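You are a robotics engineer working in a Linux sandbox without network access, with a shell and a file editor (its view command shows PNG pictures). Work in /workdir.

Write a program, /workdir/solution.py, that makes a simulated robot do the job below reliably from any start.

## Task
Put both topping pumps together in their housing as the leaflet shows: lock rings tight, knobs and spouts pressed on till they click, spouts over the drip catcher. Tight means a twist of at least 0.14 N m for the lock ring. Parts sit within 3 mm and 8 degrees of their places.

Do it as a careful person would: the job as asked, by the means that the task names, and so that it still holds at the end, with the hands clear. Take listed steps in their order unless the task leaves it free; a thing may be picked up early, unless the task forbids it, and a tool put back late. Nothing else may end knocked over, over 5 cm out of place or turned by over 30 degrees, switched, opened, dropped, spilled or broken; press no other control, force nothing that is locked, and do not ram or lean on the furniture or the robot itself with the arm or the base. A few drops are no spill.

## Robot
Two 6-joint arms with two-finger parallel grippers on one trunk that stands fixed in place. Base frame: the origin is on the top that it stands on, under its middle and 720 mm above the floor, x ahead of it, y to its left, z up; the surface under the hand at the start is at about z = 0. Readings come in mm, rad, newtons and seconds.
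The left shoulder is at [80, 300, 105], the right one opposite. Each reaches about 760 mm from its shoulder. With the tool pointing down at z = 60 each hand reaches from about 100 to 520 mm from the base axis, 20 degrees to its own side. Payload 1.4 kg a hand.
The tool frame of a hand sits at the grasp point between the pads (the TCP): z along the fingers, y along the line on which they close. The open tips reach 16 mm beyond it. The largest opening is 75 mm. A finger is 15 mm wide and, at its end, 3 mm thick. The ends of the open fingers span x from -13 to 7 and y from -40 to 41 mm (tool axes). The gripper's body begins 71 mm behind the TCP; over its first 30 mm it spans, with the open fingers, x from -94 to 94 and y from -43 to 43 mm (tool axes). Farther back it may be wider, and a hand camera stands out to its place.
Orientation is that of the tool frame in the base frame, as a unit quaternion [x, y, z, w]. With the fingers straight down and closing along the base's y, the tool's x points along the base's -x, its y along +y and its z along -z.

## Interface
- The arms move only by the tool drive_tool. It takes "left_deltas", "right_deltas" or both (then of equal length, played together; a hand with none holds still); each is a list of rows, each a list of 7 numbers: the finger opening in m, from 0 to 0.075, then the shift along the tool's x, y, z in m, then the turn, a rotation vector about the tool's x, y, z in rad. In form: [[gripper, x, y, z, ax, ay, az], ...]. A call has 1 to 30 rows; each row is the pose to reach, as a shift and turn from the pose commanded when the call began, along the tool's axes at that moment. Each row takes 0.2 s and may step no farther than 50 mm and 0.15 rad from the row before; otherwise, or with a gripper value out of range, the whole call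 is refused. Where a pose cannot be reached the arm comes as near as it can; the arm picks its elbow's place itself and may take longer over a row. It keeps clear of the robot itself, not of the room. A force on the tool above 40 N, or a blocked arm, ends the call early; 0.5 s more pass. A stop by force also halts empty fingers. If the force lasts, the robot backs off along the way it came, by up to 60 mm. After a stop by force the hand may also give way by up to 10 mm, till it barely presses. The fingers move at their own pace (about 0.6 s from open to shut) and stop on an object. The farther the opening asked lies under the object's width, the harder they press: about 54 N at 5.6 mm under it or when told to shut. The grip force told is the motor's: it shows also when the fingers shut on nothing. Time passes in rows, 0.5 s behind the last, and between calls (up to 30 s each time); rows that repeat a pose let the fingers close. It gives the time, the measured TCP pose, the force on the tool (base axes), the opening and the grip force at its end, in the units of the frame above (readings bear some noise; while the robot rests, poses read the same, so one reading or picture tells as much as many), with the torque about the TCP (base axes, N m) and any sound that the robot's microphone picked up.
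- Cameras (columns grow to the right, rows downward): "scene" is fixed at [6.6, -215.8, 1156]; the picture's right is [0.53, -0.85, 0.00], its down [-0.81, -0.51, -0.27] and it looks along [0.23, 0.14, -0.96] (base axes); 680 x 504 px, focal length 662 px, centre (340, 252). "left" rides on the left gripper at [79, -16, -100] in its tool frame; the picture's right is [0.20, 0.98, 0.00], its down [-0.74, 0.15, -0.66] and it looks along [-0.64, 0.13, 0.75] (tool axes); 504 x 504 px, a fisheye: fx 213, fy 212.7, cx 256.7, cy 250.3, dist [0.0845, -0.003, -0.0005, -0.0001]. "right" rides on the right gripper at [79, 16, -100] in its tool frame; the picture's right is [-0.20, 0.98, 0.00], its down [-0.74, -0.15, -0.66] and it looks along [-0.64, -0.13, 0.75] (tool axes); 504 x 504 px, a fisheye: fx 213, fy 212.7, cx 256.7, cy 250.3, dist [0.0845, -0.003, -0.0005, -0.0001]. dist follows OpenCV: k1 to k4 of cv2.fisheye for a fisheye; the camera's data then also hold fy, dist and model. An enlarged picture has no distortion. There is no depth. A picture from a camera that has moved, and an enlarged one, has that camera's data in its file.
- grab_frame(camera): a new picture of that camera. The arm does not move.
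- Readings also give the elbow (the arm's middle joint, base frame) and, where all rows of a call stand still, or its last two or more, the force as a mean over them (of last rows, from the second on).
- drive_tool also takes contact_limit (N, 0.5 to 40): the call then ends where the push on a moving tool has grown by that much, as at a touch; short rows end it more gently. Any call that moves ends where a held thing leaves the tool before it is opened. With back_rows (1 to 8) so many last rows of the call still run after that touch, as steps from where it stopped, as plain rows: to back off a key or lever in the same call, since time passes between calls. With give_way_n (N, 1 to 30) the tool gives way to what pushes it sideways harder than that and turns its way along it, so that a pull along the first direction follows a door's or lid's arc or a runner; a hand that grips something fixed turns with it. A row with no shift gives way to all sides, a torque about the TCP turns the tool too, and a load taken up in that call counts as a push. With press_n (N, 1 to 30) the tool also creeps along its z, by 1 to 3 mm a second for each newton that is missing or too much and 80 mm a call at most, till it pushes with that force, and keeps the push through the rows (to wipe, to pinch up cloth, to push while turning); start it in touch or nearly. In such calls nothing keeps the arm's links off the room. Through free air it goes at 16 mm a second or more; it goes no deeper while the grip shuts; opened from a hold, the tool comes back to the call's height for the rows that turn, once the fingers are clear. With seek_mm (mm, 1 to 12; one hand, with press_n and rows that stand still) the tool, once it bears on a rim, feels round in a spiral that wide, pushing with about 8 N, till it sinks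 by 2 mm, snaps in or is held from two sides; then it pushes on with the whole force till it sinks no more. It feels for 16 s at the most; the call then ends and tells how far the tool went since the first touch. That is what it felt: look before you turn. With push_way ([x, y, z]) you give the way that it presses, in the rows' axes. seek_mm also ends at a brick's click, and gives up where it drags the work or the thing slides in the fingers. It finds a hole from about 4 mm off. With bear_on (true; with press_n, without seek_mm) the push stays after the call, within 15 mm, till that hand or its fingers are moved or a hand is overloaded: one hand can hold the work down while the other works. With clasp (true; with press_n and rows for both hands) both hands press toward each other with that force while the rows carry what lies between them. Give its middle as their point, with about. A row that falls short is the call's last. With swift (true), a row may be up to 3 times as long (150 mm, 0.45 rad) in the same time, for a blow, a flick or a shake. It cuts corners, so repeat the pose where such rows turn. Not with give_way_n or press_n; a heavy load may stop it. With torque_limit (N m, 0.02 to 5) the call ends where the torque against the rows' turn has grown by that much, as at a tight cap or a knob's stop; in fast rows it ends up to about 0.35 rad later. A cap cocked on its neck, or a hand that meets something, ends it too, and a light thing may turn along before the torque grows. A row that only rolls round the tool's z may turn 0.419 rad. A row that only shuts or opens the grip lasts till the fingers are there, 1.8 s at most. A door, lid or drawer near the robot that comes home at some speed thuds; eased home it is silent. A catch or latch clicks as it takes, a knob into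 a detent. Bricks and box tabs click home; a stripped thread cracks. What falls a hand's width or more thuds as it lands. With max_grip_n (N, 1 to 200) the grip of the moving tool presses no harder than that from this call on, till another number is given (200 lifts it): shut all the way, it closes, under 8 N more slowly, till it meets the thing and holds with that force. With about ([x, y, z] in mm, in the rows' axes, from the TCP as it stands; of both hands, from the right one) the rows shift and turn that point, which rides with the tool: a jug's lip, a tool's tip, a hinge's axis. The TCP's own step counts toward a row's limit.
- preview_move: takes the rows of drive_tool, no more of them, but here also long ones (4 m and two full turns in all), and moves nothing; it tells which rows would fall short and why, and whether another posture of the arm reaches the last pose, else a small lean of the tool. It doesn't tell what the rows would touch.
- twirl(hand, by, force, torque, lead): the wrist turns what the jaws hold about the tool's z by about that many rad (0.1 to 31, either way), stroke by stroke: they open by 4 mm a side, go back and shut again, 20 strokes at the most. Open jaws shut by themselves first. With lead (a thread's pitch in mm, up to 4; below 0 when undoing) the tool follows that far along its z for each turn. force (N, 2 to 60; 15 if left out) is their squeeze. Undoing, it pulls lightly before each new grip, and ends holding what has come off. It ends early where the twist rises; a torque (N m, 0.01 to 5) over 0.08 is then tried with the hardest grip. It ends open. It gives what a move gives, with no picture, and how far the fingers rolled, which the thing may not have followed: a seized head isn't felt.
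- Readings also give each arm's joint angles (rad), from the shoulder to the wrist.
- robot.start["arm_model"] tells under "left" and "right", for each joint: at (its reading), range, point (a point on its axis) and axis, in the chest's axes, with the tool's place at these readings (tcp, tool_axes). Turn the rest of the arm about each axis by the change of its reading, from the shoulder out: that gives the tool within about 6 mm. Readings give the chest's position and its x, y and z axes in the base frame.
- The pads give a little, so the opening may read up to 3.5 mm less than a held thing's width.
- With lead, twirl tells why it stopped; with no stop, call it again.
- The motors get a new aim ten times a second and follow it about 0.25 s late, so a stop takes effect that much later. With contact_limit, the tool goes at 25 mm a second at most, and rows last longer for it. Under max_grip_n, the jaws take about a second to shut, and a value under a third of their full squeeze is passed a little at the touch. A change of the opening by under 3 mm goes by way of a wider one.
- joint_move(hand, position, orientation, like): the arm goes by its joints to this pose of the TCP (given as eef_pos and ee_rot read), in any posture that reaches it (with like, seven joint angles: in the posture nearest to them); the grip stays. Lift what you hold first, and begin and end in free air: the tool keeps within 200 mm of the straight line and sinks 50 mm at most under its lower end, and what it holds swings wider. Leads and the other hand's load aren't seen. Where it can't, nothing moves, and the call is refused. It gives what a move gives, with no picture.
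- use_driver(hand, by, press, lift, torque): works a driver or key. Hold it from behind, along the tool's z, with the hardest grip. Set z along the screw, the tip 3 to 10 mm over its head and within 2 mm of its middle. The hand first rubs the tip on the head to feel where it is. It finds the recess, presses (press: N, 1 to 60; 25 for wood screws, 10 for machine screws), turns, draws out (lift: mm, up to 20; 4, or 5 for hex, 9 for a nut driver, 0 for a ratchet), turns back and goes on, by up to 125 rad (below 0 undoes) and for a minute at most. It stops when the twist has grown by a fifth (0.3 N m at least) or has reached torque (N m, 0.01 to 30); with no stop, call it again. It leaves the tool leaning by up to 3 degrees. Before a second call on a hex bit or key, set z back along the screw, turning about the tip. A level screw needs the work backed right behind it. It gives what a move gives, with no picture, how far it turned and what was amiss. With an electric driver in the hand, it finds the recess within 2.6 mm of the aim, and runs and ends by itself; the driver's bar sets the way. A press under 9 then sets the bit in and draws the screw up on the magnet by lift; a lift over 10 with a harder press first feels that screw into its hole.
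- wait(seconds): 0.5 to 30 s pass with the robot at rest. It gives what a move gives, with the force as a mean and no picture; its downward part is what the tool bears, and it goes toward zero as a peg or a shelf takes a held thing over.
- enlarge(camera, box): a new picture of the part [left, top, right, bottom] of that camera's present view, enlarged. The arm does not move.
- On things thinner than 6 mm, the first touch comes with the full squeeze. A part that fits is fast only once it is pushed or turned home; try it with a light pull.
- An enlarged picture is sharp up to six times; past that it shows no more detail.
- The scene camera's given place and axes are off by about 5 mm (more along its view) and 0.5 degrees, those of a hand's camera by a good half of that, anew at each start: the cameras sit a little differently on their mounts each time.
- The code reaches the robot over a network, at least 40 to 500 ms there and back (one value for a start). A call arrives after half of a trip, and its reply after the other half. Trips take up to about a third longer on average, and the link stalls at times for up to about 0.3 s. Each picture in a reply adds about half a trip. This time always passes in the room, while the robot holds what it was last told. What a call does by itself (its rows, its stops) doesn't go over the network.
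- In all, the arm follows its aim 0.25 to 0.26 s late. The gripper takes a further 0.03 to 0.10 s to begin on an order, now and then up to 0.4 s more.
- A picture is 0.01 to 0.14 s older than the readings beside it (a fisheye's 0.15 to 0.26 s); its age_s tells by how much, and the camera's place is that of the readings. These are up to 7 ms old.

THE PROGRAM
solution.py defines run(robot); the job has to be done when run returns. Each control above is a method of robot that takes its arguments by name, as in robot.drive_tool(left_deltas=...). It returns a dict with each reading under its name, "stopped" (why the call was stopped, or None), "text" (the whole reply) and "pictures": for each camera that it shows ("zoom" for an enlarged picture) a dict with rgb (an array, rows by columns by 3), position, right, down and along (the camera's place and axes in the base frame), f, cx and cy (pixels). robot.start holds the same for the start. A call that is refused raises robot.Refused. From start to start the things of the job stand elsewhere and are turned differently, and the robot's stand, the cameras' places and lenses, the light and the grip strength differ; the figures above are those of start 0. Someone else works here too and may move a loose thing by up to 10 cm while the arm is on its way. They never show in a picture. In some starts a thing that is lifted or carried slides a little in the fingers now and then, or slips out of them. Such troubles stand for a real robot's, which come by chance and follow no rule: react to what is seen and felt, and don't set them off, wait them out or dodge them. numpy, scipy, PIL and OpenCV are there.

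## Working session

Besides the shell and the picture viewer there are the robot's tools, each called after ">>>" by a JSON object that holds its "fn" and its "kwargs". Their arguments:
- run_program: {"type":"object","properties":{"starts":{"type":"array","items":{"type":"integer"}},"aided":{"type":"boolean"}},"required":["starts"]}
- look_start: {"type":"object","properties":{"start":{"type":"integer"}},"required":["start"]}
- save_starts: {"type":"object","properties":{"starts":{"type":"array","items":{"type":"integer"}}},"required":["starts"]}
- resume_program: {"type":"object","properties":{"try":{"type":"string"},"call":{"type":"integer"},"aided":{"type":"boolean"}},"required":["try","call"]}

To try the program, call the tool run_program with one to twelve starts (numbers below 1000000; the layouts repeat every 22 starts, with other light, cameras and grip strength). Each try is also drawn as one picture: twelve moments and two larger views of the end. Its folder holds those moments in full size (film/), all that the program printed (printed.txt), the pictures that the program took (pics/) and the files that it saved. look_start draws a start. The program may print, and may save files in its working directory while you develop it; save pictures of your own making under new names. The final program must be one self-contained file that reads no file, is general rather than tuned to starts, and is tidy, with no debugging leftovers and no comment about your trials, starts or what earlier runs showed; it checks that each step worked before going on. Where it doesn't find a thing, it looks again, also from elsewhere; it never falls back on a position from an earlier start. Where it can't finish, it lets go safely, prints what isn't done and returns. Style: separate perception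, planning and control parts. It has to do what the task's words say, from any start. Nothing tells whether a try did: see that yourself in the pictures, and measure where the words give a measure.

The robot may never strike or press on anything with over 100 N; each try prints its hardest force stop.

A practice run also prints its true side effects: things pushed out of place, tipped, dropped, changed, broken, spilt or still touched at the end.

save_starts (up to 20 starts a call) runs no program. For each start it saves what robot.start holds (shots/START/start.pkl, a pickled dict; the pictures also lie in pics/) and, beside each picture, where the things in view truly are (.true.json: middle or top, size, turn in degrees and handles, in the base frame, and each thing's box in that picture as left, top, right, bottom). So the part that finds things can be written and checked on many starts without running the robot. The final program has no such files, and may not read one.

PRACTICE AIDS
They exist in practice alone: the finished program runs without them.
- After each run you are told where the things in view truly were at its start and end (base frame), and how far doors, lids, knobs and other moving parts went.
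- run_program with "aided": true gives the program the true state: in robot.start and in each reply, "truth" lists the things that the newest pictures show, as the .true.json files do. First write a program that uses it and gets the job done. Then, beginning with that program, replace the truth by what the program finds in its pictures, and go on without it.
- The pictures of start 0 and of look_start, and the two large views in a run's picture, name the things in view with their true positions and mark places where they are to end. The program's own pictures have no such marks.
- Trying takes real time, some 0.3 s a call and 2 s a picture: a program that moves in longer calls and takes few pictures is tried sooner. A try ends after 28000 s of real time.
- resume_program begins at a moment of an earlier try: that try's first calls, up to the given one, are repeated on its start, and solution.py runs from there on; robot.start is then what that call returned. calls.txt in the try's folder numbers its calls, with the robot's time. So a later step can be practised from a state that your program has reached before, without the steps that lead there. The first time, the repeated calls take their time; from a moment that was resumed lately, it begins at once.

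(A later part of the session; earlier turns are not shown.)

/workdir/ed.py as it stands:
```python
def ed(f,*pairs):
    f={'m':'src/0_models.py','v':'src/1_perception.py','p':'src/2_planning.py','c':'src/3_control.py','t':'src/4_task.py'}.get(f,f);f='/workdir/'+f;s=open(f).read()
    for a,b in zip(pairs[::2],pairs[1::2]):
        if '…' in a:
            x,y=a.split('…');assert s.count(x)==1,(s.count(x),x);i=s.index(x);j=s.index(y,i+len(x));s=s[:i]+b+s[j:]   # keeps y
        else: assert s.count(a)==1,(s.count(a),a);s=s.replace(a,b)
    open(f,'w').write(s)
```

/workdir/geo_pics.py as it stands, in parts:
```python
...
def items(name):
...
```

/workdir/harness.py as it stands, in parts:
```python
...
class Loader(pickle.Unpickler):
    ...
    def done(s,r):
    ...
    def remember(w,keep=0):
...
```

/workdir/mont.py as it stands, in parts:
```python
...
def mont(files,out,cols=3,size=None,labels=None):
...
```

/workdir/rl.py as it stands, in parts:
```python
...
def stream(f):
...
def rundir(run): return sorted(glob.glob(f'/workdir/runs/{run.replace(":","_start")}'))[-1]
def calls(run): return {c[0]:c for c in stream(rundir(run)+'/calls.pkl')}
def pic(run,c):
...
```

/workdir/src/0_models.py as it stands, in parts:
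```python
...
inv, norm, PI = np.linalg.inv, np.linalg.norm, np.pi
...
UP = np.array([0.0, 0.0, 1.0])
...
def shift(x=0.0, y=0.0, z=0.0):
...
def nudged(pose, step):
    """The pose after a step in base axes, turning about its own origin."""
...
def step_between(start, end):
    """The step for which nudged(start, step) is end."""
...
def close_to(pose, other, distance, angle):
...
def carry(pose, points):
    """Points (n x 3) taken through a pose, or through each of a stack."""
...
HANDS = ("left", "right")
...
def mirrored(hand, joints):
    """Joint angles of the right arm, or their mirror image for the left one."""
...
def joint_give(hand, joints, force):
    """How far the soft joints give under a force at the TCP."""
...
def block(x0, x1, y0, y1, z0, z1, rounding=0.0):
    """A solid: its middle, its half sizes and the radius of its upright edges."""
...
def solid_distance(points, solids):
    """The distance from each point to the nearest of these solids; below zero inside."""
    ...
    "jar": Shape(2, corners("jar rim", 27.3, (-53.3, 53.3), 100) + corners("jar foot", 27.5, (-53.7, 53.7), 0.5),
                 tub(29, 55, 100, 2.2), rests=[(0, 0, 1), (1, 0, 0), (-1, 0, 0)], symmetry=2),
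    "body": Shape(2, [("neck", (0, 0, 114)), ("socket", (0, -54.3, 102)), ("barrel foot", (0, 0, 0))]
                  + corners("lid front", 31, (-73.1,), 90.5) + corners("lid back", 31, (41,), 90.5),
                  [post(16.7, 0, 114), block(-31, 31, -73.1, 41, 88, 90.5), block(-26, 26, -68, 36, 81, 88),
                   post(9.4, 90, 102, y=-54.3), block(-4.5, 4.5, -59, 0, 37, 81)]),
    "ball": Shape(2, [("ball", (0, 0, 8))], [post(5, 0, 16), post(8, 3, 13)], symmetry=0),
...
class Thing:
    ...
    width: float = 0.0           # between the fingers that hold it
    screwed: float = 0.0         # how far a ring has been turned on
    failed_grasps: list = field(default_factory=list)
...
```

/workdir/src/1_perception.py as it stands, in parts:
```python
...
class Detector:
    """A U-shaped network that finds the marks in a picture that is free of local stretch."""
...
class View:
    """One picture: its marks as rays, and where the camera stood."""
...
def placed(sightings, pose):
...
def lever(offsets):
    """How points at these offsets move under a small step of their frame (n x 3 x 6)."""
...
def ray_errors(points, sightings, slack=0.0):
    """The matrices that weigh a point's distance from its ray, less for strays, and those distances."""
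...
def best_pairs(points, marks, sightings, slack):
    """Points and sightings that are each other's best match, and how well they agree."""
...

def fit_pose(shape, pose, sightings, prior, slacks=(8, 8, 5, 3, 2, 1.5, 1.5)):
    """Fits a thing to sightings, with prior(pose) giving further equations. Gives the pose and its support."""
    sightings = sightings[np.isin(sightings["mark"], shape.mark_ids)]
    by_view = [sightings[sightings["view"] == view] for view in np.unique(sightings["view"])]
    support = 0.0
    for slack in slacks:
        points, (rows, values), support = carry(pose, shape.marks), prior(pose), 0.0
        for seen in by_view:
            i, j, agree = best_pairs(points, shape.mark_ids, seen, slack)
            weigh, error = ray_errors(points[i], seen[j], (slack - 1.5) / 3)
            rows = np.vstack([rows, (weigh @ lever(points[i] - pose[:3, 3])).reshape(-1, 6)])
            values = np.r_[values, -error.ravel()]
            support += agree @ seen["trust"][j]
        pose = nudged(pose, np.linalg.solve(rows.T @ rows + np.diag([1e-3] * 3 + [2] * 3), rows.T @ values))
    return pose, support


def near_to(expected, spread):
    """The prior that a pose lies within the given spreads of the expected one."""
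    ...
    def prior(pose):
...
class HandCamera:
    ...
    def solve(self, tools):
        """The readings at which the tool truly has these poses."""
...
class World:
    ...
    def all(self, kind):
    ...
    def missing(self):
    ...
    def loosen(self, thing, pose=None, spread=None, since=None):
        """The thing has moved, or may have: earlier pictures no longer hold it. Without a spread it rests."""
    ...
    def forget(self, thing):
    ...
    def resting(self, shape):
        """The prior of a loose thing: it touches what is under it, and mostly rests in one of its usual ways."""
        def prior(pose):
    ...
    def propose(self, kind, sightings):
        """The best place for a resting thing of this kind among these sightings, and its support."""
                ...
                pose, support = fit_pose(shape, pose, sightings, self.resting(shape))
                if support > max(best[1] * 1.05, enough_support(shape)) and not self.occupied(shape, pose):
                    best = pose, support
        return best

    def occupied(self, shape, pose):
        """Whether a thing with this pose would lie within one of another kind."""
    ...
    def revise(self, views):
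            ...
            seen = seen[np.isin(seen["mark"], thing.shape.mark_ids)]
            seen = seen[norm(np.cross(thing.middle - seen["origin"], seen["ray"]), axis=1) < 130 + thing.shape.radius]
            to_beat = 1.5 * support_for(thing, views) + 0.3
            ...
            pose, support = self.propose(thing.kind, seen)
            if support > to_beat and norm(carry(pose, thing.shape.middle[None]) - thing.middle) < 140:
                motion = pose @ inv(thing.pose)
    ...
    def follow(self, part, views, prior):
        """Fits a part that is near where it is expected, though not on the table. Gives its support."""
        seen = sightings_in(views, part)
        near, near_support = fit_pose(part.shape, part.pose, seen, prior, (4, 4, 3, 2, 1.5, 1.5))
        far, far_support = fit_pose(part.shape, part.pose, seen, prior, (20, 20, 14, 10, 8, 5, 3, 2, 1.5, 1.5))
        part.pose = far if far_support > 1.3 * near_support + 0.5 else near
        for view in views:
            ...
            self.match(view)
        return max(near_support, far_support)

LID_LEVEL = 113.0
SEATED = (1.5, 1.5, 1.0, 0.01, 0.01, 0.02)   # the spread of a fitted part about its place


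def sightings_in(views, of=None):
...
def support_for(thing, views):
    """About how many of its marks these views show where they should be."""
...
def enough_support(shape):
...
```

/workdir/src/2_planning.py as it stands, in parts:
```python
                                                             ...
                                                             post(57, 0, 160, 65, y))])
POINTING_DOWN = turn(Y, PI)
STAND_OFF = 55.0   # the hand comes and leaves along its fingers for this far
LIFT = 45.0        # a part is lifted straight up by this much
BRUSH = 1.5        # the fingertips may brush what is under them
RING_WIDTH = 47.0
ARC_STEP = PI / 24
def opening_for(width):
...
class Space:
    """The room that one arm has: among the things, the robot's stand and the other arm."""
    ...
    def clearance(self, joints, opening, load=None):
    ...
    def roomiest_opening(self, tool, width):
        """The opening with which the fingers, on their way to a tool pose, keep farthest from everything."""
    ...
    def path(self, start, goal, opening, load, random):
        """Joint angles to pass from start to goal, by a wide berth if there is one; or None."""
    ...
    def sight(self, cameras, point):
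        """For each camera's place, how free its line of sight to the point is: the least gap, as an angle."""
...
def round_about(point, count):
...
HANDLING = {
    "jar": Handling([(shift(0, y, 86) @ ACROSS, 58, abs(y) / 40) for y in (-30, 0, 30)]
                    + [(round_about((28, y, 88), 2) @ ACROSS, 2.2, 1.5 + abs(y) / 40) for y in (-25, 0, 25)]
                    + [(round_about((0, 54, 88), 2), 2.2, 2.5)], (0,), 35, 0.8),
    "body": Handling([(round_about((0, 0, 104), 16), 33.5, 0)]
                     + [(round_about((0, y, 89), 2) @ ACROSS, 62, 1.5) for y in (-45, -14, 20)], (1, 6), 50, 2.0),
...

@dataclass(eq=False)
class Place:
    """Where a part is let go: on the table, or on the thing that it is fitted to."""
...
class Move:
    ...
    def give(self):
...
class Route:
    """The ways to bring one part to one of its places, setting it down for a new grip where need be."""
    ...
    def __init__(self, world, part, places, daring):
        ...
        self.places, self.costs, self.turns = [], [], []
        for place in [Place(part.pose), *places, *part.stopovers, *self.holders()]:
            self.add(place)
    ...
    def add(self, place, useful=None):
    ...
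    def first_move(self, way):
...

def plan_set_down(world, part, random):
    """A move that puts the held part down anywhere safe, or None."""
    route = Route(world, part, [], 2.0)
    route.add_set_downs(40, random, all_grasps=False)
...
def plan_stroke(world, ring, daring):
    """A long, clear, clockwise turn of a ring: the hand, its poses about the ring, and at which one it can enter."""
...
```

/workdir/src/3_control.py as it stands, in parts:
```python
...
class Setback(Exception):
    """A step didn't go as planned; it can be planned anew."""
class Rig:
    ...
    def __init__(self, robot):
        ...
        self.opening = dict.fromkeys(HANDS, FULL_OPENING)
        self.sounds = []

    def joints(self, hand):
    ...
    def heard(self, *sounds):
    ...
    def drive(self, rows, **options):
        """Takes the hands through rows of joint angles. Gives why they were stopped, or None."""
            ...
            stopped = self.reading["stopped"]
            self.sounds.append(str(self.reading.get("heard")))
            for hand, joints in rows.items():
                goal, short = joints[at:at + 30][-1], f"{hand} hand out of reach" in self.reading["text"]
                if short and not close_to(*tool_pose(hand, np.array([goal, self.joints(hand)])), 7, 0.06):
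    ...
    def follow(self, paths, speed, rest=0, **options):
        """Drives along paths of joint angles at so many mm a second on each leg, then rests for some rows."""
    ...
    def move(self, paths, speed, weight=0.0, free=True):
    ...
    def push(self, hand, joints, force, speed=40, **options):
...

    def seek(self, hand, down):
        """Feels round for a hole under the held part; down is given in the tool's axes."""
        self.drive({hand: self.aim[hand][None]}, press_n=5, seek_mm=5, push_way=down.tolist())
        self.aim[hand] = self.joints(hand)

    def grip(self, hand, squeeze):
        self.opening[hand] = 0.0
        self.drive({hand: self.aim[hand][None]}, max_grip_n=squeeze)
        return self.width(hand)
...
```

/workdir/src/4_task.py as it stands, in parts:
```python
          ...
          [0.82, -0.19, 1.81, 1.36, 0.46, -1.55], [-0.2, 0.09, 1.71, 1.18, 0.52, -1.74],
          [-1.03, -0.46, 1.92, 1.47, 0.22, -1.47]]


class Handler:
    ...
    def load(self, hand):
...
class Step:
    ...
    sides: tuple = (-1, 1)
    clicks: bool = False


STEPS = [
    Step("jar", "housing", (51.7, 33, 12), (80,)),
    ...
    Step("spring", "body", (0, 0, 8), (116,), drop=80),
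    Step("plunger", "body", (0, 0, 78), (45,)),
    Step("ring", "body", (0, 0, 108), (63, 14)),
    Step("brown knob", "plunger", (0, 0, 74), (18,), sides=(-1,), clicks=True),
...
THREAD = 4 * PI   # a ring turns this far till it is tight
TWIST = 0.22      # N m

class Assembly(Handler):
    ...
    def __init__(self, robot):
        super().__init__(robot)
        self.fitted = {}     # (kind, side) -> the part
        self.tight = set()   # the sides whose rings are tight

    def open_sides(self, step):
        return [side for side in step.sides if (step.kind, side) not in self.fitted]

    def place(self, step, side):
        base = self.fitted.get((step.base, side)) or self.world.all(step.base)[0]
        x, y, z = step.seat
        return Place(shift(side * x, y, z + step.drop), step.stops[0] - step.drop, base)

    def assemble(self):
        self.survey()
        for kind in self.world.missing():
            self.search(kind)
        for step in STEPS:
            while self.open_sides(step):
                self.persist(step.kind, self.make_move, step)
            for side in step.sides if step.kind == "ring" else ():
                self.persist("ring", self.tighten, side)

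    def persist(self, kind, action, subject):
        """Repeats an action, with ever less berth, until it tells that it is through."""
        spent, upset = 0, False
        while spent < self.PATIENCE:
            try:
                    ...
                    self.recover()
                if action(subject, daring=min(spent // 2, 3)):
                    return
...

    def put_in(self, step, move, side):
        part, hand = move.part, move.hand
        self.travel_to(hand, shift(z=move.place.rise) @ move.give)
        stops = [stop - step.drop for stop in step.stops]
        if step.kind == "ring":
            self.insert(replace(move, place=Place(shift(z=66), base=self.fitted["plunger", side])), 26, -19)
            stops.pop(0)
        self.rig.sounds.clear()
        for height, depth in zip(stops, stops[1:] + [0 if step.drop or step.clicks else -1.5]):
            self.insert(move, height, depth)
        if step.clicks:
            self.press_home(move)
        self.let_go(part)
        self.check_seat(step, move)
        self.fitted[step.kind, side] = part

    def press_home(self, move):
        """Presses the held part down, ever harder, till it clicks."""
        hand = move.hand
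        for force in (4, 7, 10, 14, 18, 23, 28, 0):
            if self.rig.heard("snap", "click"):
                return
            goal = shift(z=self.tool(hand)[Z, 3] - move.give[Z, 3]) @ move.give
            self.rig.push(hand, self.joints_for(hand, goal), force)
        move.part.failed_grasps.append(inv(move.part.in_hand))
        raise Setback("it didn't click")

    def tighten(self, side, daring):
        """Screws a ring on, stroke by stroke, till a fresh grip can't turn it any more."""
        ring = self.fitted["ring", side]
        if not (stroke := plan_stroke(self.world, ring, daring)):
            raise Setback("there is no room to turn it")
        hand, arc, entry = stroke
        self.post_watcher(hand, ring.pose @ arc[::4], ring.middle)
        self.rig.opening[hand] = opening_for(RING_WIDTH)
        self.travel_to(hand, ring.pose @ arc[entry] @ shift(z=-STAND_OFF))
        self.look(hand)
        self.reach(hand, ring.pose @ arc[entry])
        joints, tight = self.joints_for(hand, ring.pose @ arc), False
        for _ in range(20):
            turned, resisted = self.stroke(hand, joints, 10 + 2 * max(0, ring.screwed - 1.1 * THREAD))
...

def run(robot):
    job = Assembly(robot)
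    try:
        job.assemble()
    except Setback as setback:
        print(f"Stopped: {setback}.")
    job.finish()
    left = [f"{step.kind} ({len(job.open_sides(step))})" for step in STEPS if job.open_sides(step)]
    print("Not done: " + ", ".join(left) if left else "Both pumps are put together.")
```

```bash
cd /workdir; python3 -c "
import json;p=json.load(open('par.json'))
for k in p: print(k,{a:round(b,1) for a,b in p[k].items()})" | cut -c1-420; grep -n "REAL\|glob" train.py | cut -c1-260; ls data | wc -l; ls data | grep ^r
```

```text
housing {'y0': -33.7, 'ix': 82.2, 'iy0': -24.0, 'iy1': 88.9, 'fx': 82.2, 'fy0': -23.6, 'fy1': 88.9, 'fz': 10.5, 'dx': 21.9, 'dz': 35.0, 'tz': 6.2, 'lz': 10.7, 'tx': 92.5, 'ty0': -95.5, 'ty1': -40.0, 'lx0': 11.8, 'lx1': 92, 'lz0': 42.8, 'lz1': 71.4}
body {'r': 16.7, 'ri': 13.0, 'rc': 14.5, 'pz': 90.5, 'pt': 2.5, 'py0': -73.1, 'py1': 41, 'sy': -54.3, 'sr': 9.4, 'sh': 102.0, 'si': 5.0, 'sc': 6.2, 'kx': 26.0, 'kz': 81.1, 'pipez': 41.5, 'piper': 4.5}
jar {'x': 29, 'bx': 28.5, 'by': 54.7, 't': 2.2, 'r': 3.5}
catcher {'y': 26, 'h': 19, 't': 2, 'r': 3.9, 'bx': 89.5, 'by': 25.2, 'pitch': 18.4, 'rz': 17}
spout {'sr': 4.5, 'sl': 10.6, 'cr': 8.5, 'cz': 24.6, 'r': 6, 'h': 48.3, 'L': 62.1, 'nz': 29.2, 'b1': 11.4, 'b2': 10.1}
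plunger {'R': 12.6, 'ph': 11.8, 'r': 5, 'tr': 3.5, 'tz': 82.2}
ring {'R': 23.4, 'R2': 22.5, 'h': 17.6, 'hole': 5.9}
knob {'sr': 8.9, 'sz': 10, 'R': 17.9, 'z0': 13, 'z1': 22.7, 'r2': 14.3, 'z2': 25.3, 'hr': 5.3, 'hc': 6.8}
spring {'R': 10.8, 'w': 1.1, 'h': 70}
ball {'r': 8}
1:import os,sys,time,glob,pickle,mmap,numpy as np,cv2,nn
3:out,secs,lr0,nproc=sys.argv[1],float(sys.argv[2]),float(sys.argv[3]),int(sys.argv[4]);start=sys.argv[5] if len(sys.argv)>5 else None;REAL=float(os.environ.get('REAL',0))
15:            fs=glob.glob(pat)
53:    for b in range(nb): net.track=max(1/(it+1),.03)*(b==0);B=[aug(*next(R),True) if U()<REAL else aug(*next(S)) for i in range(2)];acc=acc+nn.step(net,*zip(*B))
65:    if it%50==1: REAL,LRX=map(float,open('ctl.txt').read().split())
88
r011_start0.pkl
r011_start1.pkl
r011_start3.pkl
r011_start4.pkl
r012_start10.pkl
r012_start3.pkl
r012_start6.pkl
r012_start9.pkl
r013_start10.pkl
r013_start3.pkl
r013_start6.pkl
r013_start9.pkl
r014_start10.pkl
r016_start53.pkl
r016_start55.pkl
r016_start58.pkl
r016_start64.pkl
```

```bash
cd /workdir; echo "0.15 1" > ctl.txt; cat > e.py <<'EOF'
from ed import ed
ed('m','''    screwed: float = 0.0 ''','''    lift: float = LIFT           # how far it must rise to come free
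    screwed: float = 0.0 ''',
'''@dataclass(eq=False)
class Thing:''','''LIFT = 45.0   # a part is lifted straight off the table by this much


@dataclass(eq=False)
class Thing:''',
'''symmetry=2),
}


LIFT''','''symmetry=2),
}
LIFT''')
ed('v','''def fit_pose(shape…def near_to(''','''def fit_pose(shape, pose, sightings, prior, slacks=(8, 8, 5, 3, 2, 1.5, 1.5)):
    """Fits a thing to sightings, with prior(pose) giving further equations. Gives the pose and each mark's support."""
    sightings = sightings[np.isin(sightings["mark"], shape.mark_ids)]
    by_view = [sightings[sightings["view"] == view] for view in np.unique(sightings["view"])]
    for slack in slacks:
        points, (rows, values), support = carry(pose, shape.marks), prior(pose), np.zeros(len(shape.marks))
        for seen in by_view:
            i, j, agree = best_pairs(points, shape.mark_ids, seen, slack)
            weigh, error = ray_errors(points[i], seen[j], (slack - 1.5) / 3)
            rows = np.vstack([rows, (weigh @ lever(points[i] - pose[:3, 3])).reshape(-1, 6)])
            values = np.r_[values, -error.ravel()]
            support[i] += agree * seen["trust"][j]
        pose = nudged(pose, np.linalg.solve(rows.T @ rows + np.diag([1e-3] * 3 + [2] * 3), rows.T @ values))
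    return pose, support


''',
'''                if support > max(best[1] * 1.05, enough_support(shape)) and not self.occupied(shape, pose):
                    best = pose, support
''','''                varied = len(support) < 3 or (support > 0.2).sum() >= 3
                if varied and support.sum() > max(best[1] * 1.05, enough_support(shape)) and not self.occupied(shape, pose):
                    best = pose, support.sum()
''',
'''< 130 + thing.shape.radius]''','''< 140 + 2 * thing.shape.radius]''',
'''- thing.middle) < 140:''','''- thing.middle) < 140 + thing.shape.radius:''',
'''if far_support > 1.3 * near_support + 0.5 else near''','''if far_support.sum() > 1.3 * near_support.sum() + 0.5 else near''',
'''max(near_support, far_support)''','''max(near_support.sum(), far_support.sum())''')
ed('p','''LIFT = 45.0        # a part is lifted straight up by this much
''','',
'''POINTING_DOWN = ''','''FOOT_PLATES = np.array([block(25, 95, y - 100, y + 100, -100, 100) for y in (-300, 300)])
POINTING_DOWN = ''',
'''[Place(part.pose), *places''','''[Place(part.pose, part.lift), *places''',
'''def plan_set_down(''','''def plan_touch_up(world, part, place, daring):
    """A move that sets a part right where it sits, or None."""
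    route = Route(world, part, [place], daring)
    return route.first_move([1]) if np.isfinite(route.costs[0] + route.costs[1]).any() else None


def slide_clear(part):
    """The shift that draws a part away from the arms' foot plates, on which it could catch."""
    hull = carry(part.pose, part.shape.hull)
    hull = hull[hull[:, Z] < max(25, hull[:, Z].min() + 1)]
    slides = 14 * round_about((0, 0, 0), 8)[:, :3, X] * (solid_distance(hull, FOOT_PLATES).min() < 3)
    return shift(*max(slides, key=lambda slide: solid_distance(hull + slide, FOOT_PLATES).min()))


def plan_set_down(''')
ed('c','''        self.sounds = []
''','''        self.sounds, self.slipped = [], False
''',
'''            self.sounds.append(str(self.reading.get("heard")))
''','''            self.sounds.append(str(self.reading.get("heard")))
            self.slipped |= "left the tool" in str(stopped)
''',
'''    def seek(self…    def grip(''','''    def seek(self, hand, down):
        """Feels round for a hole under the held part; down is given in the tool's axes."""
        if not self.drive({hand: self.aim[hand][None]}, press_n=5, seek_mm=5, push_way=down.tolist()):
            self.aim[hand] = self.joints(hand)
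            self.push(hand, self.aim[hand], 6, speed=6, contact_limit=0.5)   # only a stop tells where the aim is
        self.lag[hand] = np.zeros(6)

''',
'''        self.opening[hand] = 0.0
''','''        self.opening[hand], self.slipped = 0.0, False
''')
ed('t','''    def take(self, move):…@dataclass
class Step''','''    def approach(self, move):
        """Brings the open fingers round a part, by sight."""
        part, hand, planned = move.part, move.hand, move.take
        self.rig.opening[hand] = Space(self.world, hand).roomiest_opening(planned, move.grasp["width"])
        self.travel_to(hand, planned @ shift(z=-STAND_OFF))
        if all(support_for(part, self.look(hand, point)) < 0.4 for point in (None, part.middle)) and not part.fitted:
            part.failed_grasps.append(move.grasp["pose"])
            if all(support_for(part, self.inspect(part.middle)) < 0.4 for _ in range(2)):
                self.world.forget(part)
                self.search(part.kind, part.middle)
            raise Setback(f"the {part.kind} wasn't seen where it had been")
        for nearness in (2, 5):
            if not close_to(move.take, planned, 7, 0.15):
                raise Setback(f"the {part.kind} doesn't lie as planned")
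            self.reach(hand, move.take @ shift(z=0.8 * (inv(move.take) @ self.tool(hand))[Z, 3]), move.take)
            if not close_to(self.tool(hand), move.take, 6, 0.1):
                break
            self.look(hand)
            if close_to(self.tool(hand), move.take, nearness, 0.025 * nearness):
                return
        part.failed_grasps.append(move.grasp["pose"])
        self.back_off(hand)
        self.disturbed(part, hand)
        raise Setback(f"the fingers didn't get round the {part.kind}")

    def disturbed(self, part, hand):
        """Looks anew for a part that the fingers may have pushed."""
        self.world.remember()
        self.world.loosen(part, spread=part.belief and ADRIFT)
        self.look(hand, part.middle)

    def take(self, move):
        part, hand, width = move.part, move.hand, move.grasp["width"]
        self.approach(move)
        self.world.remember()
        opening, part.width = self.rig.opening[hand], self.rig.grip(hand, HANDLING[part.kind].squeeze)
        if not max(0.4, width - 5) < part.width < width + 5.5:
            part.failed_grasps.append(move.grasp["pose"])
            self.rig.open(hand, opening)
            self.back_off(hand)
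            self.disturbed(part, hand)
            raise Setback(f"the fingers missed the {part.kind}")
        self.world.loosen(part)
        part.hand, part.in_hand = hand, inv(move.grasp["pose"])
        if part.lift:
            self.reach(hand, *shift(z=[0, part.lift]) @ slide_clear(part) @ self.tool(hand))
            part.lift = LIFT

    def let_go(self, part):
        hand = part.hand
        self.world.remember()
        self.rig.relax(hand)
        part.pose, part.hand = self.tool(hand) @ part.in_hand, None
        self.rig.open(hand, Space(self.world, hand).roomiest_opening(self.tool(hand), part.width + 1))
        self.world.loosen(part)

    def align(self, move, height):
        """Brings the held part, by sight, right over its place."""
        part, hand = move.part, move.hand
        for _ in range(4):
            self.look(hand, move.place.mouth)
            if not close_to(inv(part.in_hand), move.grasp["pose"], 6, 0.15):
                raise Setback(f"the {part.kind} slid in the fingers")
            wanted = shift(z=height) @ move.give
            if close_to(part.pose, wanted @ part.in_hand, 3.5, 0.05):
                return
            if not close_to(self.tool(hand), wanted, 25, 0.3):
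                raise Setback("the place has moved")
            self.reach(hand, wanted)

    def height(self, move):
        """How far the held part is over its place."""
        return self.tool(move.hand)[Z, 3] - move.give[Z, 3]

    def lower(self, move, height, depth, aside=0j, feel=False):
        """Lowers the held part between two heights over its place. Gives how far it fell short."""
        hand, gate = move.hand, max(depth, height - 20)
        self.align(move, height)
        self.reach(hand, *shift(aside.real, aside.imag, [height, gate]) @ move.give, speed=25, free=False)
        if feel and self.height(move) > gate + CAUGHT:
            self.rig.seek(hand, -self.tool(hand)[Z, :3])
            aside = complex(*(self.tool(hand) - move.give)[:2, 3])
        if gate > depth and self.height(move) < gate + CAUGHT:
            self.reach(hand, shift(aside.real, aside.imag, depth) @ move.give, speed=50, free=False)
        return self.height(move) - depth

    def insert(self, move, height, depth, snug=False):
        """Lowers the held part into or onto something; where it catches, it feels round and tries a little aside."""
        for attempt, aside in enumerate((0j, 0j, 2 + 0j, -1 + 2j, -1 - 2j)):
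            if self.lower(move, height, depth, aside, feel=snug or attempt > 1) < CAUGHT or self.rig.heard("snap"):
                return
            self.reach(move.hand, shift(z=height - self.height(move)) @ self.tool(move.hand))
        move.part.failed_grasps.append(inv(move.part.in_hand))
        raise Setback("it didn't go in")

    def set_down(self, move):
        self.travel_to(move.hand, shift(z=move.place.rise) @ move.give)
        if move.place.base:
            self.insert(move, move.place.rise, -1.5, snug=True)
        elif self.lower(move, move.place.rise, -1.5) > 16:
            self.back_off(move.hand)
            move.part.stopovers = ()
            raise Setback("something is in the way")
        self.let_go(move.part)
        self.back_off(move.hand)
        self.look(move.hand, move.part.middle)


''',
'''          [-1.03, -0.46, 1.92, 1.47, 0.22, -1.47]]
''','''          [-1.03, -0.46, 1.92, 1.47, 0.22, -1.47]]
CAUGHT = 4.5   # a part that stays this far over its aim has caught on something
''',
'''    clicks: bool = False

''','''    clicks: bool = False
    play: float = 5.0    # how far aside of its place it may be seen

''',
'''(0, 0, 78), (45,)),''','''(0, 0, 78), (45,), play=14),''',
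'''(63, 14)),''','''(63, 14), play=10),''',
'''TWIST = 0.22      # N m''','''TWIST = 0.25      # N m''',
'''        self.fitted = {}     # (kind…    def persist(''','''        self.fitted = {}   # (kind, side) -> the part
        self.done = set()  # (kind, side) of those that are also tight, clicked home and turned right

    def open_sides(self, step):
        return [side for side in step.sides if (step.kind, side) not in self.fitted]

    def place(self, step, side):
        base = self.fitted.get((step.base, side)) or self.world.all(step.base)[0]
        x, y, z = step.seat
        return Place(shift(side * x, y, z + step.drop), step.stops[0] - step.drop, base)

    def assemble(self):
        self.survey()
        for kind in self.world.missing():
            if kind in self.world.missing():
                self.search(kind)
        for step in STEPS:
            while self.open_sides(step):
                self.persist(step.kind, self.make_move, step)
            for side in step.sides:
                if finish := {"ring": self.tighten, "spout": self.point_spout}.get(step.kind):
                    self.persist(step.kind, finish, step, side)
                self.done.add((step.kind, side))

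''',
'''action, subject):''','''action, *subject):''','''action(subject, daring''','''action(*subject, daring''',
'''    def put_in(self…    def progress(''','''    def put_in(self, step, move, side):
        part, hand = move.part, move.hand
        self.travel_to(hand, shift(z=move.place.rise) @ move.give)
        stops = [stop - step.drop for stop in step.stops]
        if step.kind == "ring":   # over the rod, then onto the neck; once there it takes the thread and must not rise
            self.insert(replace(move, place=Place(shift(z=66), base=self.fitted["plunger", side])), 26, -19)
            self.lower(move, stops[1], -1.5, feel=True)
        else:
            for height, depth in zip(stops, stops[1:] + [0 if step.drop or step.clicks else -1.5]):
                self.insert(move, height, depth, snug=step.kind == "spout")
        if step.clicks:
            self.press_home(move)
        self.let_go(part)
        part.fitted, part.lift = True, 0.0 if step.clicks or step.kind == "ring" else move.place.rise
        self.fitted[step.kind, side] = part
        for thing in self.world.things:
            if thing.fitted or thing.kind == "housing":
                self.world.loosen(thing, spread=thing.fitted and SEATED)
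        self.world.loosen(part, self.seat(step, side), SEATED)
        self.back_off(hand)
        self.check_seat(step, side, hand)

    def press_home(self, move):
        """Presses the held part down, ever harder, till it clicks."""
        hand = move.hand
        for force in (4, 7, 10, 14, 18, 23, 28, 0):
            if self.rig.heard("snap", "click"):
                return
            self.rig.push(hand, self.joints_for(hand, shift(z=self.height(move)) @ move.give), force)
        move.part.failed_grasps.append(inv(move.part.in_hand))
        self.back_off(hand)
        raise Setback("it didn't click")

    def seat(self, step, side):
        return shift(z=-step.drop) @ self.place(step, side).pose

    def check_seat(self, step, side, hand):
        """Looks whether a part sits where it should. If it is twice seen elsewhere, it counts as loose again."""
        part = self.fitted[step.kind, side]
        point = self.place(step, side).mouth
        views = self.look(hand, point)
        for needed in (1.0, 2.0):
            pose = self.world.astray(part, self.seat(step, side), step.play, views, needed)
            if pose is None:
                return
            if needed < 2:
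                views += self.inspect(pose[:3, 3])
        nearby = close_to(pose, self.seat(step, side), 25, 0.5)
        if part.lift or not nearby:
            del self.fitted[step.kind, side]
            part.fitted, part.lift = False, part.lift if nearby else LIFT
            self.world.loosen(part, pose, nearby and ADRIFT)
            raise Setback(f"the {part.kind} doesn't sit in its place")

    def point_spout(self, step, side, daring):
        """Looks where a spout points, and swivels it if that isn't straight over the tray."""
        spout, place = self.fitted["spout", side], replace(self.place(step, side), rise=0.0)
        self.world.remember()
        self.world.loosen(spout, spread=SWIVELLING)
        views = self.inspect(spout.middle)
        self.world.follow(spout, views, near_to(place.pose, SWIVELLING))
        if support_for(spout, views) < 2:
            raise Setback("the spout wasn't seen well")
        if abs(step_between(spout.pose, place.pose)[3 + Z]) < 0.075 + 0.015 * daring:
            return True
        if not (move := plan_touch_up(self.world, spout, place, daring)):
            raise Setback("no grasp was found")
        self.post_watcher(move.hand, [move.take, move.give], spout.middle)
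        self.take(move)
        try:
            self.reach(move.hand, move.give, speed=25, free=False)
        finally:
            self.let_go(spout)
            self.world.loosen(spout, spread=SWIVELLING)
        self.back_off(move.hand)
        return False

    def tighten(self, _, side, daring):
        """Screws a ring on, stroke by stroke, till a fresh grip can't turn it any more."""
        ring = self.fitted["ring", side]
        if not (stroke := plan_stroke(self.world, ring, daring)):
            raise Setback("there is no room to turn it")
        hand, arc, entry = stroke
        self.post_watcher(hand, ring.pose @ arc[::4], ring.middle)
        self.rig.opening[hand] = opening_for(RING_WIDTH)
        self.travel_to(hand, ring.pose @ arc[entry] @ shift(z=-STAND_OFF))
        self.look(hand)
        self.reach(hand, ring.pose @ arc[entry])
        joints, tight = self.joints_for(hand, ring.pose @ arc), False
        self.world.remember()
        self.world.loosen(ring, self.fitted["body", side].pose @ shift(z=105), SCREWED)
        for _ in range(20):
            turned, resisted = self.stroke(hand, joints, 20 + 5 * daring, feel=ring.screwed > 1.4 * THREAD)
            ring.screwed = ring.screwed * (ring.screwed <= 1.4 * THREAD or resisted) + turned
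            if resisted and turned < 0.5:
                if tight := ring.screwed > 0.7 * THREAD:
                    break
                ring.screwed = max(0, ring.screwed - self.stroke(hand, joints[::-1], 30)[0])
        self.swing(hand, joints, entry)
        self.back_off(hand)
        if not tight:
            raise Setback("it didn't get tight")
        return True

''',
'''    def stroke(self…def run(''','''    def stroke(self, hand, joints, squeeze, feel=False):
        """Turns a ring along an arc of postures. Gives how far it went, and whether the twist stopped it."""
        self.swing(hand, joints, 0)
        stopped = "the fingers missed it"
        if abs(self.rig.grip(hand, squeeze) - RING_WIDTH) < 6:
            if feel:
                self.rig.seek(hand, -self.tool(hand)[Z, :3])
            stopped = self.rig.follow({hand: joints + joint_give(hand, joints, -3 * UP)}, 150, rest=1, torque_limit=TWIST)
        self.rig.relax(hand)
        self.rig.open(hand, opening_for(RING_WIDTH))
        if stopped and "torque" not in stopped:
            raise Setback(stopped)
        return self.progress(hand, joints) * ARC_STEP, bool(stopped)

    def recover(self):
        """Gets clear after a setback, and looks for a part that has slipped."""
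        part = self.held
        if part and (self.rig.slipped or self.rig.width(part.hand) < 0.4 * part.width):
            hand, part.hand = part.hand, None
            self.world.forget(part)
            self.rig.open(hand, opening_for(part.width))
            self.back_off(hand)
            self.search(part.kind, self.tool(hand)[:3, 3] * [1, 1, 0.1])
        for hand in HANDS:
            if Space(self.world, hand).clearance(self.rig.joints(hand)[None], self.rig.width(hand))[0] < 8:
                self.back_off(hand)

    def clear_hands(self, daring):
        """Sets down what is held and takes both hands away."""
        if self.held:
            if not (move := plan_set_down(self.world, self.held, self.random, daring)):
                raise Setback("there is no room to set it down")
            self.set_down(move)
        return all([self.travel(hand, mirrored(hand, ASIDE)) for hand in HANDS * 2][2:])


''',
'''def run(robot):…    left = [''','''def run(robot):
    job = Assembly(robot)
    for stage in (job.assemble, lambda: job.persist("hands", job.clear_hands)):
        try:
            job.recover()
            stage()
        except Setback as setback:
            print(f"Stopped: {setback}.")
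''',
'''    left = [f"{step.kind} ({len(job.open_sides(step))})" for step in STEPS if job.open_sides(step)]
    print("Not done: " + ", ".join(left) if left else''','''    undone = [("left ", "", "right ")[side + 1] + step.kind for step in STEPS for side in step.sides
              if (step.kind, side) not in job.done]
    print("Not done: " + ", ".join(undone) if undone else''',
'''            if all(support_for(part, self.inspect''','''            if all(support_for(part, self.inspect''')
ed('p','''def plan_set_down(world, part, random):''','''def plan_set_down(world, part, random, daring):''','Route(world, part, [], 2.0)','Route(world, part, [], daring)')
ed('c','''        self.opening[hand], self.slipped = 0.0, False
''','''        self.opening[hand], self.slipped, self.sounds = 0.0, False, []
''','''        self.sounds, self.slipped = [], False
''','''        self.sounds, self.slipped = [], False                    # since the last grip
''')
ed('v','''        return max(near_support.sum(), far_support.sum())
''','''
    def astray(self, part, seat, play, views, evidence):
        """The pose of a part that these views show off its seat with so much evidence, or None."""
        shape, seen = part.shape, sightings_in(views, part)
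        seen = seen[norm(np.cross(part.middle - seen["origin"], seen["ray"]), axis=1) < 250]
        seated = fit_pose(shape, seat, seen, near_to(seat, np.array(SEATED) / 10), (0.6 * play,))[1].sum()
        near, near_support = fit_pose(shape, seat, seen, near_to(seat, ADRIFT), FAR_SLACKS)
        for pose, support in sorted([(near, near_support.sum() + 0.3), self.propose(part.kind, seen)], key=lambda p: -p[1]):
            if support > 1.6 * seated + evidence:
                return pose
        return None
''',
'''though not on the table. Gives its support."""''','''though not on the table."""''',
'''(20, 20, 14, 10, 8, 5, 3, 2, 1.5, 1.5))''','FAR_SLACKS)',
'''SEATED = (1.5, 1.5, 1.0, 0.01, 0.01, 0.02)   # the spread of a fitted part about its place
''','''FAR_SLACKS = (20, 20, 14, 10, 8, 5, 3, 2, 1.5, 1.5)
# How far a part in the housing may be from where it is expected: three shifts and three turns.
SEATED = (1.5, 1.5, 1.0, 0.01, 0.01, 0.02)
SCREWED = (1.5, 1.5, 3.0, 0.01, 0.01, 0.02)
SWIVELLING = (1.5, 1.5, 1.0, 0.01, 0.01, 0.5)
ADRIFT = (5.0, 5.0, 5.0, 0.1, 0.1, 0.1)
''')
EOF
python3 e.py && python3 build.py && python3 -c "import sol" && python3 t_goal.py catcher
```

```text
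sol.py 498482
catcher 579
(303, -25, -90)    l   5  1.8 | r   5  2.1
(303, -125, -90)   l   5  1.4 | r   8  0.9
(303, 175, -90)    l   9  0.7 | r   5  1.4
(253, -175, -90)   l   2  1.3 | r   9  0.7
(325, -212, -94)   l   3  1.8 | r   9  0.7
(305, -206, 89)    l   0  inf | r  12  0.6
(303, -225, -90)   l   2  1.4 | r   9  0.6
(287, 184, 93)     l  12  0.6 | r   0  inf
(319, -223, -10)   l   0  inf | r   5  1.2
(322, 75, -90)     l   5  1.7 | r   5  1.8
(179, -133, -88)   l   0  inf | r   1  1.9
(306, -66, -96)    l   2  2.5 | r   9  1.8
(298, 70, 171)     l   5  1.3 | r   0  inf
(382, 55, -89)     l   2  2.3 | r   0  inf
(389, -39, 87)     l   0  inf | r   0  inf
(388, -228, 7)     l   0  inf | r   3  1.4
(303, 25, -90)     l   5  2.1 | r   5  1.8
```

```bash
cd /workdir; ls shots | tr '\n' ' '; ls shots/17 shots/17/pics; python3 -c "
from mont import mont
import cv2
ims=[cv2.imread(f'shots/17/pics/000_{c}.png')[...,::-1] for c in('scene','left','right')]
ims[0]=cv2.resize(ims[0][:380,80:460],(504,504),interpolation=cv2.INTER_CUBIC)
mont(ims,'/tmp/m.png',3)"
```

```text
0 1 10 11 12 13 14 15 16 17 18 19 20 21 22 23 24 25 26 27 28 29 3 30 31 32 33 34 35 36 37 38 39 4 5 6 7 8 9 shots/17:
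pics
start.pkl

shots/17/pics:
000_left.json
000_left.png
000_left.true.json
000_right.json
000_right.png
000_right.true.json
000_scene.json
000_scene.png
000_scene.true.json
```

View /tmp/m.png

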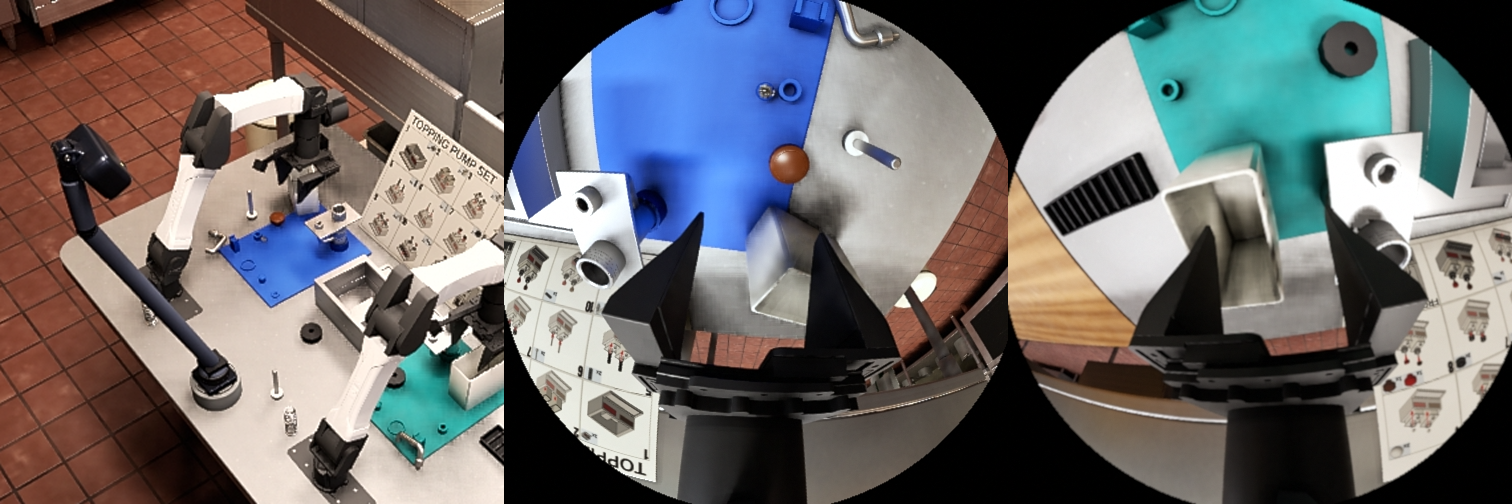

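```bash
cd /workdir; cat > t_tmp.py <<'EOF'
from rl import *
import sol,harness as H
from sol import *
det=Detector();np.set_printoptions(precision=1,suppress=True,linewidth=200)
for run in sys.argv[1:]:
    d=rundir(run);C=calls(run);V=[v for v in stream(d+'/views.pkl') if v['call'] in C and v['call']<45];H.W=type('W',(),{'start':None})
    w=H.load(min(glob.glob(d+'/ck*.pkl'),key=os.path.getmtime)).world
    seen=np.concatenate([placed(View(i,'',pic(run,C[v['call']]),det,None,None).seen,v['pose']) for i,v in enumerate(V)])
    p,s=w.propose('leaflet',seen);m=np.mean([t.middle for t in w.things if 'board' in t.kind],0)
    print(run,'boards',m[:2],'housing',w.all('housing')[0].pose[:2,3],None if p is None else (p[:2,3],round(np.degrees(np.arctan2(p[1,0],p[0,0])),1),fit_pose(SHAPES['leaflet'],p,seen,w.resting(SHAPES['leaflet']))[1]),[round(float(seen['trust'][seen['mark']==k].sum()),1) for k in SHAPES['leaflet'].mark_ids])
EOF
python3 t_tmp.py 016:53 016:55 016:58 016:64 013:3 013:6 013:10 011:0 011:1 011:4
```

```text
016:53 boards [ 341.4 -224.5] housing [ 307.1 -224.8] (array([ 595.2, -264.6]), np.float64(-93.1), array([0. , 0. , 0.2, 0.3, 4. ])) [0.0, 0.0, 2.2, 0.9, 6.6]
016:55 boards [ 353.6 -390.1] housing [ 297.6 -124.9] (array([ 581. , -141.7]), np.float64(-89.9), array([0. , 0. , 0.8, 1.2, 2.8])) [0.0, 0.0, 1.9, 1.6, 4.1]
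016:58 boards [340.6  73.8] housing [301.1  68.1] (array([614. ,  67.4]), np.float64(-91.4), array([0. , 0. , 1.8, 0.9, 4.2])) [0.0, 0.0, 3.2, 1.1, 5.5]
016:64 boards [ 223.2 -216.5] housing [300.9  27.2] (array([593.7,  25.5]), np.float64(-93.1), array([0. , 0. , 1.1, 1.3, 4. ])) [0.0, 0.0, 3.9, 2.4, 5.5]
013:3 boards [ 288.6 -177. ] housing [ 254.6 -177. ] (array([ 534.9, -162.9]), np.float64(-86.1), array([0. , 0. , 1.1, 0.3, 3.2])) [0.0, 0.0, 1.4, 0.9, 4.0]
013:6 boards [ 337.3 -225.5] housing [ 303.1 -225.3] None [0.0, 0.0, 2.4, 3.2, 4.2]
013:10 boards [349.   65.6] housing [320.5  77.1] (array([601.7,  85.3]), np.float64(-90.2), array([0. , 0. , 1.7, 0.7, 3.8])) [0.0, 0.0, 4.4, 0.8, 4.6]
011:0 boards [342.7 -18.2] housing [304.8 -21.7] (array([604.1, -22.7]), np.float64(-88.3), array([0. , 0. , 1. , 1. , 2.2])) [0.0, 0.0, 2.4, 1.6, 2.8]
011:1 boards [ 339.4 -126.1] housing [ 305.3 -126.8] (array([ 598.5, -124.4]), np.float64(-88.3), array([0. , 0. , 2.1, 0.3, 2.8])) [0.0, 0.0, 2.8, 1.8, 3.6]
011:4 boards [ 321.6 -228.3] housing [ 309.6 -216.6] None [0.0, 0.0, 1.6, 1.2, 3.8]
```

```bash
cd /workdir; grep -n -i "leaflet" kps.py synth.py models.py mkassets.py | cut -c1-420; ls assets | head -20; python3 rl.py 016:58 9 12 13 21 22 24 -n -s=1
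```

```text
kps.py:13: leaflet=[('step 1',leaf(21,87),15),('step 4',leaf(1003,87),15),('step 7',leaf(517,326),15),('step 10',leaf(270,568),15),('plan view',leaf(764,561),15)],
synth.py:10:MATS='steel wire chrome white black ringblack red brown blue teal leaflet robot redlabel brownlabel seam table armwhite plate mast junk'.split()
synth.py:50:tex(5,np.array(Image.open('/workdir/assets/leaflet.png')));tex(6,np.array(Image.open('/workdir/assets/labels.png')))
synth.py:57:MESH={k:[glr.Mesh(models.build(k),MATS)] for k in 'housing jar catcher body spout plunger ring red brown spring ball leaflet finger palm'.split()}
synth.py:104:    hy=U(-230,190);H=tr(U(180,390),hy,0)@(rz(-np.pi/2+Nn(0,.1)) if ch(.6) else spin());add('table',tr(0,hy,0));add('housing',H);add('leaflet',tr(U(540,600),hy,0)@rz(-np.pi/2+Nn(0,.06)));add('mast',tr(0,0,0))
synth.py:151:      red=(col((.62,.015,.015)),0,U(.2,.4),0),brown=(col((.2,.045,.012),.08),0,U(.2,.4),0),blue=(blue,0,U(.45,.8),0),teal=(teal,0,U(.45,.8),0),leaflet=(col((.66,.65,.6),.03),0,.8,0),robot=(g(LU(.006,.04)),0,U(.35,.7),0),
synth.py:168:WK=dict(ball=2.5,spring=1.2,plunger=1.2,ring=1,red=.8,brown=.8,spout=.6,body=.5,jar=.3,catcher=.4,housing=.6,teal=.12,blue=.12,leaflet=.25,finger=.5)
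models.py:38: leaflet=dict(w=210,y0=-96.5,y1=96.5,h=265),
models.py:100:    if base=='leaflet':
models.py:101:        add(loft([[(x,p.y0,0),(x,p.y1,0),(x,p.y1,p.h)] for x in(-p.w,p.w)],1,1),'leaflet')
mkassets.py:9:T=np.array(Image.open('assets/leaflet.png'))[:800];T[:7]=T[8];T=np.vstack([T,np.repeat(cv2.blur(cv2.dilate(T[780:800],np.ones((15,31))),(51,1))[10:11],20,0)]);Image.fromarray(T).save('assets/leaflet.png')
bg.npy
labels.png
leaflet.png
```

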